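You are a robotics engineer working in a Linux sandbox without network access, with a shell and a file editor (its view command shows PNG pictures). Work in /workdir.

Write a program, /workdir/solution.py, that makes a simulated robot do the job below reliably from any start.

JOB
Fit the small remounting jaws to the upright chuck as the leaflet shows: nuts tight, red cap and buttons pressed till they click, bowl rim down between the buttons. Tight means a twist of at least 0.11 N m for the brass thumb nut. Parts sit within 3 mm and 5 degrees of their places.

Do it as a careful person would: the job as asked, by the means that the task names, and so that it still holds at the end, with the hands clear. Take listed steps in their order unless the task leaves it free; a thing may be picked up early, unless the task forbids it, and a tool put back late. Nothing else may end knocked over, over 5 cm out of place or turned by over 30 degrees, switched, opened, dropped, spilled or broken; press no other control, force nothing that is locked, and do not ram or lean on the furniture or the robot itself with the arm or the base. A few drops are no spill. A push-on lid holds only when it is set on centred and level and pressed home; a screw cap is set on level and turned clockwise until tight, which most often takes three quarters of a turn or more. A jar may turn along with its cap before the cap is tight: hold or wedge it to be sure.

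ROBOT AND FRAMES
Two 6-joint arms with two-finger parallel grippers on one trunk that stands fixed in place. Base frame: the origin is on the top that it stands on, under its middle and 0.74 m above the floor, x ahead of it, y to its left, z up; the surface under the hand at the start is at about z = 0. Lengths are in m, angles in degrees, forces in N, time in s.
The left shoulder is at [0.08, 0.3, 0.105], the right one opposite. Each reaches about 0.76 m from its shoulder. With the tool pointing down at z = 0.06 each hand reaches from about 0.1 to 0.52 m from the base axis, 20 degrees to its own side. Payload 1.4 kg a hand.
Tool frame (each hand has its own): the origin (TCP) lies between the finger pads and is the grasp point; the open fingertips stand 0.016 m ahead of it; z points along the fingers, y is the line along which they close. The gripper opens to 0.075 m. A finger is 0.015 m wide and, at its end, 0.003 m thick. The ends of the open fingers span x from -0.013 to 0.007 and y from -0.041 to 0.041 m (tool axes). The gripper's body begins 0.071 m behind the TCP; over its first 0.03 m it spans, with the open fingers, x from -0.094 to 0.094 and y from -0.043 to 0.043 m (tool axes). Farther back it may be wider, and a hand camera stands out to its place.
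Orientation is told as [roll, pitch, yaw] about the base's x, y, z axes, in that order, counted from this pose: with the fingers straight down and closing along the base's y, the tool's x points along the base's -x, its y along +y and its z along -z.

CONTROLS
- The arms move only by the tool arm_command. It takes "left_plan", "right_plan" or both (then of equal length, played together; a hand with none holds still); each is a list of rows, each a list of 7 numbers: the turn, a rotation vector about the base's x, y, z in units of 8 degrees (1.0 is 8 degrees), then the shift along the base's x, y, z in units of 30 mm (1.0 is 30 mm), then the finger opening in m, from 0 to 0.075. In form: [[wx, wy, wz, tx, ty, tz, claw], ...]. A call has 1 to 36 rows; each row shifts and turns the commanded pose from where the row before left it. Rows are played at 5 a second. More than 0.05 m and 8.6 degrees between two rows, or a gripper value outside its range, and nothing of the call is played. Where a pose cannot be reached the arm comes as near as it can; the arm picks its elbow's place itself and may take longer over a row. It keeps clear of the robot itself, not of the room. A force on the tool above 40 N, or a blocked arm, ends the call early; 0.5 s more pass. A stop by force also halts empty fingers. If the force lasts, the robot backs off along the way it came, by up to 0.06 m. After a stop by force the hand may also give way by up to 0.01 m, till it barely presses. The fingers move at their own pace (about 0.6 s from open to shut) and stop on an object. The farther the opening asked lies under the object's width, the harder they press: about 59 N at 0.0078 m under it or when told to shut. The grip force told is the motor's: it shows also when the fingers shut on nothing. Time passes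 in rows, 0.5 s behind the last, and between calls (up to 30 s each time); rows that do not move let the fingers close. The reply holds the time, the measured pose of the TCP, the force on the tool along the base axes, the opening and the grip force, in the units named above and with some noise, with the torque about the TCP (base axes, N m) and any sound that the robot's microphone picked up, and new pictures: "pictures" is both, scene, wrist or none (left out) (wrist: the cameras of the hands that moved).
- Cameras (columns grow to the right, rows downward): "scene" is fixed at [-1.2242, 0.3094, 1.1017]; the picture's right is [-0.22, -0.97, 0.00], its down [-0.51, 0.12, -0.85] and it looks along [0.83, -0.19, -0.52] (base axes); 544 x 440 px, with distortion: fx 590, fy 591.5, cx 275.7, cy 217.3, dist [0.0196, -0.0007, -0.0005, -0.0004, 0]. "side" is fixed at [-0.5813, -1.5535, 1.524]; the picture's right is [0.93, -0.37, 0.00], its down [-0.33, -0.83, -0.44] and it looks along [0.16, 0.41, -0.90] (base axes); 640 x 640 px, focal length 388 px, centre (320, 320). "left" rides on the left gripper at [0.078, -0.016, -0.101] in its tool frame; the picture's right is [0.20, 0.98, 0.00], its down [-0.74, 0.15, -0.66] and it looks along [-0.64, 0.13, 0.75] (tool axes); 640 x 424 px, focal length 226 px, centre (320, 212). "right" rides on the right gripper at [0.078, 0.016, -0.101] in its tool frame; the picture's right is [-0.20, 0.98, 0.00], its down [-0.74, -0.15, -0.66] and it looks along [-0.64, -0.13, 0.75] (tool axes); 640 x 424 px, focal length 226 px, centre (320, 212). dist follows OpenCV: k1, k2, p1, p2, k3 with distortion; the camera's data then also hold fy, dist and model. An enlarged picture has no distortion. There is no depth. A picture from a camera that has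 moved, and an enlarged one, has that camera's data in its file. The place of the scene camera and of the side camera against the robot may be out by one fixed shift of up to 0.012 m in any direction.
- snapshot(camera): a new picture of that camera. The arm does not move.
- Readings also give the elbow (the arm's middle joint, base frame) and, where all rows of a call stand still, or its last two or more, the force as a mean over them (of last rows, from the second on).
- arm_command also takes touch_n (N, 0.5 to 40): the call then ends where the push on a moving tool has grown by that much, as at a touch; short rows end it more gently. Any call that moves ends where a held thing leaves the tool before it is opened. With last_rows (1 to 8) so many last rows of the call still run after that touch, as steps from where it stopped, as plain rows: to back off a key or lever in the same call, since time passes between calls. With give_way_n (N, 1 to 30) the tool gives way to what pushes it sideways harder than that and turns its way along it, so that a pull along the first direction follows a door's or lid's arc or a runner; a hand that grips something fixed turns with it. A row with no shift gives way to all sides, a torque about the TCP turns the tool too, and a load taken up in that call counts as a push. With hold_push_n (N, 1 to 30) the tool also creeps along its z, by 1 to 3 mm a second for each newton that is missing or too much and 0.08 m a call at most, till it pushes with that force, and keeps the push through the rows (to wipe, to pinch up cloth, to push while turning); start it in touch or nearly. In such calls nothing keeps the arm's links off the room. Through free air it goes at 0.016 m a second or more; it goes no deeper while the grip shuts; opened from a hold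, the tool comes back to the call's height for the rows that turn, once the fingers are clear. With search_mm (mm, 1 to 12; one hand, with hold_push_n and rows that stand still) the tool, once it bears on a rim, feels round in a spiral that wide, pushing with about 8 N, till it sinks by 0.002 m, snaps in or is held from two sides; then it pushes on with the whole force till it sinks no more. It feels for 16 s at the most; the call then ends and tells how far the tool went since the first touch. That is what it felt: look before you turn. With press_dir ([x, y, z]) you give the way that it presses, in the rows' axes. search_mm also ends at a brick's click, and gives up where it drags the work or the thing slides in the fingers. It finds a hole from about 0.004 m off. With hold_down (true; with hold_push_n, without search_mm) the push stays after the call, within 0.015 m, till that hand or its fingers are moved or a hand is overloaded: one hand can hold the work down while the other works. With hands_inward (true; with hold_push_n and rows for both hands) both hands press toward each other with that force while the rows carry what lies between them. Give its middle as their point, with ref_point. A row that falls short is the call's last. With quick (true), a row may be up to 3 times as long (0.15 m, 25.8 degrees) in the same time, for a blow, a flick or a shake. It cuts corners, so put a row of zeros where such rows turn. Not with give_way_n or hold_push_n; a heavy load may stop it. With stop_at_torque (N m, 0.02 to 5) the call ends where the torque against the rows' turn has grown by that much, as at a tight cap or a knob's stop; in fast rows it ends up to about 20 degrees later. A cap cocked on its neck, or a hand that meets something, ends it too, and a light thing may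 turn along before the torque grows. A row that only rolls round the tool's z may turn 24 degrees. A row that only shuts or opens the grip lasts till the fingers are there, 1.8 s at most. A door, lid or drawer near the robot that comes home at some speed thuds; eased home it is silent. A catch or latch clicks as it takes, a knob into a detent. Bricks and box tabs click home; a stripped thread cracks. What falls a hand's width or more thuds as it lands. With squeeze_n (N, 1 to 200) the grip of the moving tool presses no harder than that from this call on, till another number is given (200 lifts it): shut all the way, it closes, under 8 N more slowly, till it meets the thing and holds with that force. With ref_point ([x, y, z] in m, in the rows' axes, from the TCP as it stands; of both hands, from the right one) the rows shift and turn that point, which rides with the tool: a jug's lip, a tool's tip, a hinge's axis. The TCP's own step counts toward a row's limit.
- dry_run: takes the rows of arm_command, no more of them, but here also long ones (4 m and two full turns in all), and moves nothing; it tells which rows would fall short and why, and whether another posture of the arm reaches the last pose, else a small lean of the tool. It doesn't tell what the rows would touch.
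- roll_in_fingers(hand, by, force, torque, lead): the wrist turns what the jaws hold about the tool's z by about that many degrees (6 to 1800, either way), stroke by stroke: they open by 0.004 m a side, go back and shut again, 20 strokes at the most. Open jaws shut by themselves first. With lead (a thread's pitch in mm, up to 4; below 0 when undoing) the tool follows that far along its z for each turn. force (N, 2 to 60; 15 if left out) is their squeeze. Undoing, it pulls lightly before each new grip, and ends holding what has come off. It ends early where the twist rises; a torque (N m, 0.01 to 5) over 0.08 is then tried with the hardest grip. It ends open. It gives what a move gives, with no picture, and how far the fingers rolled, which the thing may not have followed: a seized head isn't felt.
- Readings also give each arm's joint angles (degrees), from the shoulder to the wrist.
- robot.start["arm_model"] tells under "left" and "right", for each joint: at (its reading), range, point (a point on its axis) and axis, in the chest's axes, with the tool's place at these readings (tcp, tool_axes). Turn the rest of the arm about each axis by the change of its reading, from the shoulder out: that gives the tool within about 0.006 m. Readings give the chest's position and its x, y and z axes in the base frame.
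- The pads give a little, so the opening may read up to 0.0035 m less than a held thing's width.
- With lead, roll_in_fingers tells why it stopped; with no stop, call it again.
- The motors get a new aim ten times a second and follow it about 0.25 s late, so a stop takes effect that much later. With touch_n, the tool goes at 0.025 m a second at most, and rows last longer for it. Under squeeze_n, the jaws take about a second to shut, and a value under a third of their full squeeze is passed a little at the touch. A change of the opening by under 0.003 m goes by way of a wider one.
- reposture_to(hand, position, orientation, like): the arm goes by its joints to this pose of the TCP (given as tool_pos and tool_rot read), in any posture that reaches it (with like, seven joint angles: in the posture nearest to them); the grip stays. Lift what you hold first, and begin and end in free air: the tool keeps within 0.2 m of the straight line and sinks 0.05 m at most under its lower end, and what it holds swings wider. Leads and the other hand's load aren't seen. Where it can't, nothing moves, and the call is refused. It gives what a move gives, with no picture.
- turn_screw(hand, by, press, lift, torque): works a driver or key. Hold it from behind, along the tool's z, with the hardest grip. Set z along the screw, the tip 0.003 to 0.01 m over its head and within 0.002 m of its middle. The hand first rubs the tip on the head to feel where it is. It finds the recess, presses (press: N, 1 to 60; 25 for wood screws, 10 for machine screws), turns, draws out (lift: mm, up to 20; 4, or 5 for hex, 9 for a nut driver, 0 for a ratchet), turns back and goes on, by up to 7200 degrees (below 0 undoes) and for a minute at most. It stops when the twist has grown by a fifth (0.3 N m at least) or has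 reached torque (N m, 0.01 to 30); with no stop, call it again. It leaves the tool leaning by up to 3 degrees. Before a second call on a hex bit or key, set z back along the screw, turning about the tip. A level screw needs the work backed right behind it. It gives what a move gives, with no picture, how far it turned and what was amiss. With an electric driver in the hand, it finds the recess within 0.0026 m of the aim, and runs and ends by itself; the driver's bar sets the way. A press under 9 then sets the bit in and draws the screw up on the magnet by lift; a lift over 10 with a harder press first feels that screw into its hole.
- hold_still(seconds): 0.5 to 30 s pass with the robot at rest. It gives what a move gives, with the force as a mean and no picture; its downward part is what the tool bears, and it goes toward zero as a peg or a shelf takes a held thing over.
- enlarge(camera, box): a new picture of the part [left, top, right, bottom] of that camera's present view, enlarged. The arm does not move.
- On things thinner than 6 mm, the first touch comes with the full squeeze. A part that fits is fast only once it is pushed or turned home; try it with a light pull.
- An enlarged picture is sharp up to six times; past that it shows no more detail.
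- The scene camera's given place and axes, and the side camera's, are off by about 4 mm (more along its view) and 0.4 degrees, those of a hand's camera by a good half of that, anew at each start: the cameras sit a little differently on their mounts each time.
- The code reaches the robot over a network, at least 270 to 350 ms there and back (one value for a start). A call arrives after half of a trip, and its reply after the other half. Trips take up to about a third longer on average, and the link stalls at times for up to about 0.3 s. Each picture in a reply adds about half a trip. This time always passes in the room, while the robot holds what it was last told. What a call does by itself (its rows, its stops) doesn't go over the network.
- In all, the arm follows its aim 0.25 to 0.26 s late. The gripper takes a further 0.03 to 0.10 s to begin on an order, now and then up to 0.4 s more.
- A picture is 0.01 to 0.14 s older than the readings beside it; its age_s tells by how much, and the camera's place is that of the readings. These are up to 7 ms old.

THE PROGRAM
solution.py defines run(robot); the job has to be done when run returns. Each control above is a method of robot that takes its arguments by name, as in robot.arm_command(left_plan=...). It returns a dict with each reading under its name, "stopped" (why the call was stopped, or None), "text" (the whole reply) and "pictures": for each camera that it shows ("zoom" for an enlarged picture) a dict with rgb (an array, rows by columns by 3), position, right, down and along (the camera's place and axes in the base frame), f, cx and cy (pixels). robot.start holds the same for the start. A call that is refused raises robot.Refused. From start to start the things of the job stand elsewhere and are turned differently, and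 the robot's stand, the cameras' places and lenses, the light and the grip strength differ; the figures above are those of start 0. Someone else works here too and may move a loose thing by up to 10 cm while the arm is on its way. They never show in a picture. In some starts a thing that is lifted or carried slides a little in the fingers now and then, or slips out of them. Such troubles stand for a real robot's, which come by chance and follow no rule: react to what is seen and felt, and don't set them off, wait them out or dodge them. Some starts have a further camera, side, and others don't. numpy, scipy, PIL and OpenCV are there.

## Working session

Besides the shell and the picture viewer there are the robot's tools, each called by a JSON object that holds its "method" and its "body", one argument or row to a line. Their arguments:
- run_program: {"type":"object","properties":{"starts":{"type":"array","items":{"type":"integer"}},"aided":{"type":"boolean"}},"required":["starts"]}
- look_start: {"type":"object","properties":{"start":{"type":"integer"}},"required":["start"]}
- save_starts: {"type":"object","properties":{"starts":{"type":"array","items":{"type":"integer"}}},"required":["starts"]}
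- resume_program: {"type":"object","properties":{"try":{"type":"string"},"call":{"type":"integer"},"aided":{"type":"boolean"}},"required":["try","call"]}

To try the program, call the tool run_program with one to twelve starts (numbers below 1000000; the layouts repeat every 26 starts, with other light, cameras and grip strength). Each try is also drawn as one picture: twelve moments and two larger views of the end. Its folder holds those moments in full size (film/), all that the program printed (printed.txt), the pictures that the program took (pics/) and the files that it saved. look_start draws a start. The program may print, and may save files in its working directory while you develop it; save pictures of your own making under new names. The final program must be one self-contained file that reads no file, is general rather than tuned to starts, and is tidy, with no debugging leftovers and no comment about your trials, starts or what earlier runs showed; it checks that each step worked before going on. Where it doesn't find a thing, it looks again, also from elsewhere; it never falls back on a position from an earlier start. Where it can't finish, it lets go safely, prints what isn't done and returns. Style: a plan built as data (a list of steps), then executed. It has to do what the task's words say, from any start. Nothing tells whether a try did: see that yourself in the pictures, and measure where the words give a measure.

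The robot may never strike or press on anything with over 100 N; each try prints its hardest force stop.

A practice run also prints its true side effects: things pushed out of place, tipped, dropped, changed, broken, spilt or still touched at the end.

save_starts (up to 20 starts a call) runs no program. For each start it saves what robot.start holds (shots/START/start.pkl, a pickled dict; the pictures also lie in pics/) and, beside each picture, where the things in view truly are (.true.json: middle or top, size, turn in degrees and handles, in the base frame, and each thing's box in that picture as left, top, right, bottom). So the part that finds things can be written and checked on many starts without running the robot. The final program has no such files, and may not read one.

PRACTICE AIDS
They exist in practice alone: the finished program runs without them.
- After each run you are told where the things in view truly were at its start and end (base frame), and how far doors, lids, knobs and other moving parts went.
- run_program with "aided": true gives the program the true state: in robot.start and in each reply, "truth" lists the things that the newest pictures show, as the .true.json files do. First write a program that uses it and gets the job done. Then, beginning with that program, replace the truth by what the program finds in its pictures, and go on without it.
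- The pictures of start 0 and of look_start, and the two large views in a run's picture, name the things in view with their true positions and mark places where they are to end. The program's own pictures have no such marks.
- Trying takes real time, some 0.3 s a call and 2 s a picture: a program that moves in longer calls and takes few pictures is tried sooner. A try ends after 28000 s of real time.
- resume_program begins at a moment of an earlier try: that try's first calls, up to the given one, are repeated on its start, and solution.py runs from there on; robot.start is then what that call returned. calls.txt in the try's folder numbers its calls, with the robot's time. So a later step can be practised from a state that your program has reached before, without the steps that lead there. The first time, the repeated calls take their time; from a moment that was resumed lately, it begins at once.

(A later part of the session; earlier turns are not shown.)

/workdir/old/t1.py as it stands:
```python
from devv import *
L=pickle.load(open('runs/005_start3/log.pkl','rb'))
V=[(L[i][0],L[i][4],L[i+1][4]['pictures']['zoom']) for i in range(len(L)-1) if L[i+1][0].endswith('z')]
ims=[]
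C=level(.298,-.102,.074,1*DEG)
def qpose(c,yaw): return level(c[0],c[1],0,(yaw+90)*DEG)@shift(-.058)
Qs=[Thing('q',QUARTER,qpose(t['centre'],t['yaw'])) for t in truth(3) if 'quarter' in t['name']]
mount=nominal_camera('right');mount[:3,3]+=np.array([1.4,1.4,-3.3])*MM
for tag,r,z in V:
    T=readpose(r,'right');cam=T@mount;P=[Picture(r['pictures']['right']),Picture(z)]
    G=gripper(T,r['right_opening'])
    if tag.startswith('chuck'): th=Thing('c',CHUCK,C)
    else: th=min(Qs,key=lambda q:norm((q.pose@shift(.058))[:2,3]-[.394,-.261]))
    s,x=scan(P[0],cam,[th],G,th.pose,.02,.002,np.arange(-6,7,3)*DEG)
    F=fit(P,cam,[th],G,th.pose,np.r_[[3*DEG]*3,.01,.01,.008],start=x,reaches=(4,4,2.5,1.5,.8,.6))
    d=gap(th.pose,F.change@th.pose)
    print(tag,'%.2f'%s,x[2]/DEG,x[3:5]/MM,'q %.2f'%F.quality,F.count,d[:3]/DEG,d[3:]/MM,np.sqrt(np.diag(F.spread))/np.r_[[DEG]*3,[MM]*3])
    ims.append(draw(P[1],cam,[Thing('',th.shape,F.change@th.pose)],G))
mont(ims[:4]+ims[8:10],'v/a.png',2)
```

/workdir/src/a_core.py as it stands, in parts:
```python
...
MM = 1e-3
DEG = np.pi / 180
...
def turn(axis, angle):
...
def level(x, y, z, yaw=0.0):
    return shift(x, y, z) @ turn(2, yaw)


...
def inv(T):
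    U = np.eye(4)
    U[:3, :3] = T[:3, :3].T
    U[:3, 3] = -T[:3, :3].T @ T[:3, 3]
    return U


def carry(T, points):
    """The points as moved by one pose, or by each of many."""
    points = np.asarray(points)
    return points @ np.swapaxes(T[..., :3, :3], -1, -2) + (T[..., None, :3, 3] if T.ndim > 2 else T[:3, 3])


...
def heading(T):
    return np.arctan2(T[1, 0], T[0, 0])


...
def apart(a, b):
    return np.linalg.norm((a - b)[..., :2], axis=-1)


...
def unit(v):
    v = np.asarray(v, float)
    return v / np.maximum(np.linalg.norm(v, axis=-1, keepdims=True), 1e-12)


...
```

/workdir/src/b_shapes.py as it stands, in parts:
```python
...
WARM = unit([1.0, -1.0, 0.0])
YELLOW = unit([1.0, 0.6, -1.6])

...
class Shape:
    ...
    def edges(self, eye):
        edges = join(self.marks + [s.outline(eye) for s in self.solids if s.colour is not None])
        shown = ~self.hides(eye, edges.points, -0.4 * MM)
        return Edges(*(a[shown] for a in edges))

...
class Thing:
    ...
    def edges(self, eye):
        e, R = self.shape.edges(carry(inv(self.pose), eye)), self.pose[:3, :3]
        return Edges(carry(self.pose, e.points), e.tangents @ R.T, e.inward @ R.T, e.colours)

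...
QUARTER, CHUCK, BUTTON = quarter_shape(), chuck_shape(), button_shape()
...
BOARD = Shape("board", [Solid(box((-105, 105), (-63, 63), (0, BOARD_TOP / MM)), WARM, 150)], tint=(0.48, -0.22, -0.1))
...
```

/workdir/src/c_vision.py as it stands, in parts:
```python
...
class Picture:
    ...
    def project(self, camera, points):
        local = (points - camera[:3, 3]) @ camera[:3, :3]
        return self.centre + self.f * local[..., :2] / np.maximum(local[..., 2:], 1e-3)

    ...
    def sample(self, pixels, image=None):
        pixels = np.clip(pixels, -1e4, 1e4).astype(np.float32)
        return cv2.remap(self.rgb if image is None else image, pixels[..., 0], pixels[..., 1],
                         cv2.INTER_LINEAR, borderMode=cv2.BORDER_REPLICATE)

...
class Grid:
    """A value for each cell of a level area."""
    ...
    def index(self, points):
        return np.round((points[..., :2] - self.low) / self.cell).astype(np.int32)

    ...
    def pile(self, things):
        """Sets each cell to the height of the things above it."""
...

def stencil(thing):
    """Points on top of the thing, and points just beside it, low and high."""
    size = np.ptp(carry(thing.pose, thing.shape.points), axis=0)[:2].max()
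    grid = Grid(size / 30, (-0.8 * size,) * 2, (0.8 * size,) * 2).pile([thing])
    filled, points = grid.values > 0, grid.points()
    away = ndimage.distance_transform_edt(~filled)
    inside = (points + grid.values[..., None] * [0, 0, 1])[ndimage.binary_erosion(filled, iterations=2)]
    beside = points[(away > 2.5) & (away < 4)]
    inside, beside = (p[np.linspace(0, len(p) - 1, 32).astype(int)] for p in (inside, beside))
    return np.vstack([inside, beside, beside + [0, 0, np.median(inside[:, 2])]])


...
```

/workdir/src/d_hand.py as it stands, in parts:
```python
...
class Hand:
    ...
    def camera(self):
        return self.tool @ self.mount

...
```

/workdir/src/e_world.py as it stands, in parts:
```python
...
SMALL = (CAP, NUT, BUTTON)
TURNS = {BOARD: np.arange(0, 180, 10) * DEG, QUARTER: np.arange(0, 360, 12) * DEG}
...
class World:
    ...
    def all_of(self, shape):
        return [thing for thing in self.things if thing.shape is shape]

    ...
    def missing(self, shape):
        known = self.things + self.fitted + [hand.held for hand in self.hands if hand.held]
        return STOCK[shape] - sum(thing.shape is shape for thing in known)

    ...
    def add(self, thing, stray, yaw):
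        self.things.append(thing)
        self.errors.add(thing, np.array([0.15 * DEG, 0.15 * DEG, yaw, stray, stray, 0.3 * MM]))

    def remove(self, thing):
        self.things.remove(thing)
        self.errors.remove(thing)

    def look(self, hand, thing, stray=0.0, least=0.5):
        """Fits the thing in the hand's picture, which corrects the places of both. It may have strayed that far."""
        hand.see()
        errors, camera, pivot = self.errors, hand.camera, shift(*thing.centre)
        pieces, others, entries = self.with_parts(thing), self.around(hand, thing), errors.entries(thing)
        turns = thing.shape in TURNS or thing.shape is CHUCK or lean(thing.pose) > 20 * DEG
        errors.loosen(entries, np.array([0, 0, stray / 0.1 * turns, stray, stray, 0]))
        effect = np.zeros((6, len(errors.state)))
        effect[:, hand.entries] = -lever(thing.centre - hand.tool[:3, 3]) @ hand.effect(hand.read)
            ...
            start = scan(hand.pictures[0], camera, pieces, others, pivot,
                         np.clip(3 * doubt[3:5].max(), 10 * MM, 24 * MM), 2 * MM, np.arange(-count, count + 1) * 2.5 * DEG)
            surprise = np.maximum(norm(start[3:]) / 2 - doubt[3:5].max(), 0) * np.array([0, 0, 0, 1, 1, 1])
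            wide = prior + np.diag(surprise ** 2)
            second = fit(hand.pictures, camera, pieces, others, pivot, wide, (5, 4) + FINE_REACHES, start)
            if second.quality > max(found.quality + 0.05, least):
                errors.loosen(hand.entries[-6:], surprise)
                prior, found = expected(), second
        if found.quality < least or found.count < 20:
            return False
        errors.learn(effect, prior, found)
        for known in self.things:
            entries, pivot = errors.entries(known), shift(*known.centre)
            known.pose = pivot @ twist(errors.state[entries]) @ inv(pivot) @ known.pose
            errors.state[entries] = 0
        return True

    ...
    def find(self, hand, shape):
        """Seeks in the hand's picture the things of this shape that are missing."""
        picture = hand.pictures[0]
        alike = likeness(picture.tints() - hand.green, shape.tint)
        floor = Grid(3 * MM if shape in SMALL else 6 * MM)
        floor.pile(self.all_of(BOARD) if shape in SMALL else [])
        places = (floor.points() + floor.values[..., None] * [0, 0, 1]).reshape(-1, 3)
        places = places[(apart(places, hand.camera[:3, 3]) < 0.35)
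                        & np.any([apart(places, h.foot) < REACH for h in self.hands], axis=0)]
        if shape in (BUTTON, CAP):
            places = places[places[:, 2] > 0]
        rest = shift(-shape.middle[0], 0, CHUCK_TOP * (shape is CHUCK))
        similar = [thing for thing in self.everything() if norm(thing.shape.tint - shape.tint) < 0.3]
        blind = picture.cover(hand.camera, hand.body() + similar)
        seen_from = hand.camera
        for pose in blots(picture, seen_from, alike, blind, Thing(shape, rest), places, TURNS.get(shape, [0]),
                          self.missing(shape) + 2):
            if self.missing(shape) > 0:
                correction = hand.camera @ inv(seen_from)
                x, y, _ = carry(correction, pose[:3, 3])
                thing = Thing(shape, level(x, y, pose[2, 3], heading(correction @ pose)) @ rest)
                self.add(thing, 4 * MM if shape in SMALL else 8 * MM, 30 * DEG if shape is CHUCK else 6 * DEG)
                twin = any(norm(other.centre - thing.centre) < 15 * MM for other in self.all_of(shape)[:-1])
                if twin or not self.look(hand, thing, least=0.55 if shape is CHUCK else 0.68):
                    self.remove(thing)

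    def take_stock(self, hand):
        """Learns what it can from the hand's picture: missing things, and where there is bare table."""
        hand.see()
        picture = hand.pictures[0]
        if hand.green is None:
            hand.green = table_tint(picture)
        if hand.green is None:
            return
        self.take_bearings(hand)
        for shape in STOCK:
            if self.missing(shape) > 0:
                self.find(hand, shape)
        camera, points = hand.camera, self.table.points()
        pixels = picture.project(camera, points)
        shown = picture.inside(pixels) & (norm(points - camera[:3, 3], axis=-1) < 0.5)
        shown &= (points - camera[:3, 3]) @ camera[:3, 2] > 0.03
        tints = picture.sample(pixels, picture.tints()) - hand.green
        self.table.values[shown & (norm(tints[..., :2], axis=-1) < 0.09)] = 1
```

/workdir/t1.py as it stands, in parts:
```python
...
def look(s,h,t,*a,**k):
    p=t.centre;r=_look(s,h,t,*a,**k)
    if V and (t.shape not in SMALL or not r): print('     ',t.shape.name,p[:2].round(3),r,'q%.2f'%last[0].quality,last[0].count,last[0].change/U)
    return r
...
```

View /workdir/v/a.png

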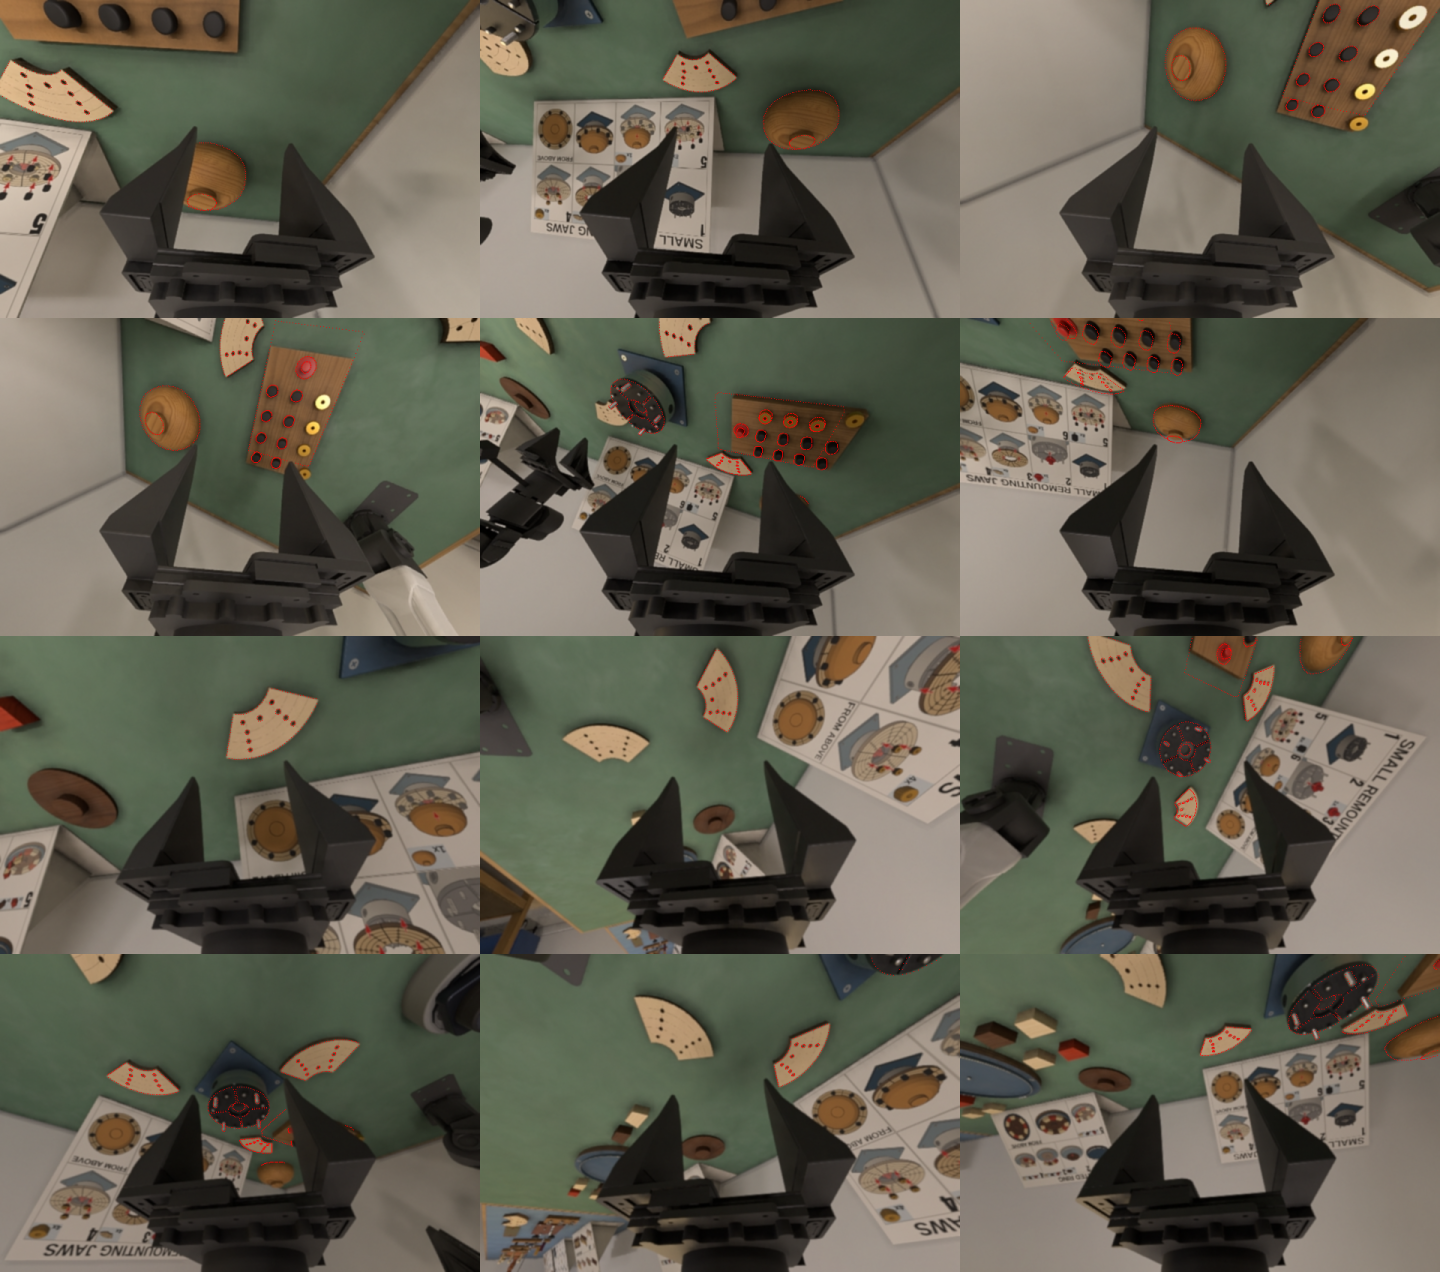

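```bash
cd /workdir && python3 - <<'EOF'
p='src/c_vision.py';s=open(p).read()
a=s.index('def stencil');
s=s[:a]+'''def stencil(thing, count=48):
    """Points on top of the thing, and points just beside it, low and high."""
    size = np.ptp(carry(thing.pose, thing.shape.points), axis=0)[:2].max()
    grid = Grid(size / 40, (-0.8 * size,) * 2, (0.8 * size,) * 2).pile([thing])
    filled, points = grid.values > 0, grid.points()
    away = ndimage.distance_transform_edt(~filled)
    inside = (points + grid.values[..., None] * [0, 0, 1])[ndimage.binary_erosion(filled, iterations=2)]
    beside = points[(away > 1.5) & (away < 3)]
    inside, beside = (p[np.argsort(np.arctan2(p[:, 1], p[:, 0]))][np.linspace(0, len(p) - 1, count).astype(int)]
                      for p in (inside, beside))
    return np.array([inside, beside, beside + [0, 0, np.median(inside[:, 2])]])


def blots(picture, camera, alike, blind, thing, places, yaws):
    """The places and turns at which the thing would explain the pixels of its colour, the best first."""
    points = stencil(thing)
    tops = places + [0, 0, np.median(points[0, :, 2])]
    pixels = picture.project(camera, tops)
    seen = picture.inside(pixels) & ((tops - camera[:3, 3]) @ camera[:3, 2] > 0.03)
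    places, pixels = places[seen], pixels[seen].astype(int)
    places = places[cv2.blur(alike * ~blind, (11, 11))[pixels[:, 1], pixels[:, 0]] > 0.2][:30000]
    if not len(places):
        return
    image, scores = np.dstack([alike, ~blind]).astype(np.float32), []
    for yaw in yaws:
        pixels = picture.project(camera, places[:, None] + carry(turn(2, yaw), points.reshape(-1, 3)))
        values = picture.sample(pixels, image)
        known = (picture.inside(pixels) * values[..., 1]).reshape(len(places), 3, -1)
        like = values[..., 0].reshape(known.shape) * known + 0.3 * (1 - known)
        scores.append(like[:, 0].mean(1) - like[:, 1:].min(1).mean(1))
    scores = np.array(scores)
    while scores.max() > 0.25:
        i, j = np.unravel_index(scores.argmax(), scores.shape)
        yield level(*places[j], yaws[i])
        same = np.ix_(np.cos(yaws - yaws[i]) > 0.5, apart(places, places[j]) < 0.45 * np.ptp(points[0, :, 1]))
        scores[same] = 0
'''
open(p,'w').write(s)
p='src/b_shapes.py';s=open(p).read()
s=s.replace('YELLOW = unit([1.0, 0.6, -1.6])','YELLOW = unit([1.0, 1.0, -1.2])')
open(p,'w').write(s)
p='src/e_world.py';s=open(p).read()
a=s.index("        seen_from = hand.camera\n");b=s.index("    def take_stock")
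s=s[:a]+'''        seen_from, misses = hand.camera, 0
        for pose in blots(picture, seen_from, alike, blind, Thing(shape, rest), places, TURNS.get(shape, np.zeros(1))):
            correction = hand.camera @ inv(seen_from)
            x, y, _ = carry(correction, pose[:3, 3])
            thing = Thing(shape, level(x, y, pose[2, 3], heading(correction @ pose)) @ rest)
            if any(apart(other.centre, thing.centre) < 0.6 * np.ptp(shape.points[:, 0]) for other in self.all_of(shape)):
                continue
            self.add(thing, 4 * MM if shape in SMALL else 8 * MM, 30 * DEG if shape is CHUCK else 6 * DEG)
            whole = len(thing.edges(hand.camera[:3, 3]).points)
            if not self.look(hand, thing, least=0.55, fewest=whole * (0.65 if shape is BOARD else 0.45)):
                self.remove(thing)
                misses += 1
            if misses == 4 or self.missing(shape) == 0:
                break

'''+s[b:]
s=s.replace("stray=0.0, least=0.5):","stray=0.0, least=0.5, fewest=20):").replace("found.count < 20","found.count < fewest")
open(p,'w').write(s)
EOF
python3 t1.py 0 1 2 3 4 5 6 7 8 10 11 9
```

```text
l qua bow | l chu | l | l boa cap nnbbbbbbbb| l qua nn| l | r qua qua | r | r | r | r | r | 
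 0 8.2s {} err [('qua', 15), ('bow', 15), ('qua', 12), ('qua', 16), ('qua', 15)] [array([ 0.35, -0.15])]
l qua | l bow | l | l | l boa cap nnnnbbb| l | r qua chu | r qua | r qua bbbbb| r | r | r | 
 1 17.7s {} err [('qua', 7), ('bow', 7), ('qua', 13), ('qua', 13), ('qua', 10)] [array([ 0.34, -0.17])]
l bow | l qua | l | l n| l boa chu cap nnnbbbbbbbb| l | r qua qua | r qua | r | r | r | r | 
 2 16.0s {} err [('bow', 10), ('qua', 6), ('qua', 5), ('qua', 5), ('qua', 2)] [array([ 0.29, -0.16])]
l qua bow | l | l | l boa cap nnnbbbbbbbb| l chu n| l | r qua | r qua | r qua | r | r | r | 
 3 16.9s {} err [('qua', 5), ('bow', 7), ('qua', 8), ('qua', 6), ('qua', 4)] [array([ 0.29, -0.11])]
l bow | l qua | l | l boa nbbbbbbbb| l qua chu cap nnn| l | r qua | r qua | r | r | r | r | 
 4 15.9s {} err [('bow', 13), ('qua', 9), ('qua', 7), ('qua', 3), ('qua', 3)] [array([ 0.34, -0.16])]
l bow | l qua | l n| l boa cap nbbbbbbbb| l nn| l | r qua | r qua | r qua chu | r | r | r | 
 5 22.1s {} err [('bow', 10), ('qua', 6), ('qua', 3), ('qua', 1), ('qua', 4)] [array([ 0.35, -0.16])]
l qua bow | l chu | l n| l boa cap nnnbbbbbbbb| l | l | r qua qua | r qua | r | r | r | r | 
 6 8.6s {} err [('qua', 9), ('bow', 10), ('qua', 9), ('qua', 10), ('qua', 6)] [array([ 0.35, -0.07])]
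l qua | l chu | l boa bow nnnbbbbbbbb| l cap n| l qua | l | r qua | r qua | r | r | r | r | 
 7 10.4s {} err [('qua', 9), ('bow', 13), ('qua', 4), ('qua', 4), ('qua', 2)] [array([ 0.34, -0.06])]
l | l bow chu | l | l boa qua cap nnbbbbbbbb| l qua nn| l | r qua | r qua | r | r | r | r | 
 8 9.6s {} err [('bow', 17), ('qua', 14), ('qua', 13), ('qua', 11), ('qua', 12)] [array([ 0.36, -0.16])]
l qua bow | l chu | l boa cap nnnbbbbbbbb| l n| l | l | r qua | r qua | r qua | r | r | r | 
 10 7.9s {} err [('qua', 10), ('bow', 8), ('qua', 11), ('qua', 11), ('qua', 9)] [array([ 0.34, -0.06])]
l | l bow | l boa nnbbbbbbbb| l qua cap n| l qua chu n| l | r qua | r qua | r | r | r | r | 
 11 13.0s {} err [('bow', 14), ('qua', 15), ('qua', 12), ('qua', 11), ('qua', 12)] [array([ 0.33, -0.06])]
l | l bow | l | l qua n| l boa qua cap nnnbbbbbbbb| l | r qua | r qua | r chu | r | r | r | 
 9 20.4s {} err [('bow', 6), ('qua', 12), ('qua', 15), ('qua', 7), ('qua', 9)] [array([ 0.34, -0.17])]
```

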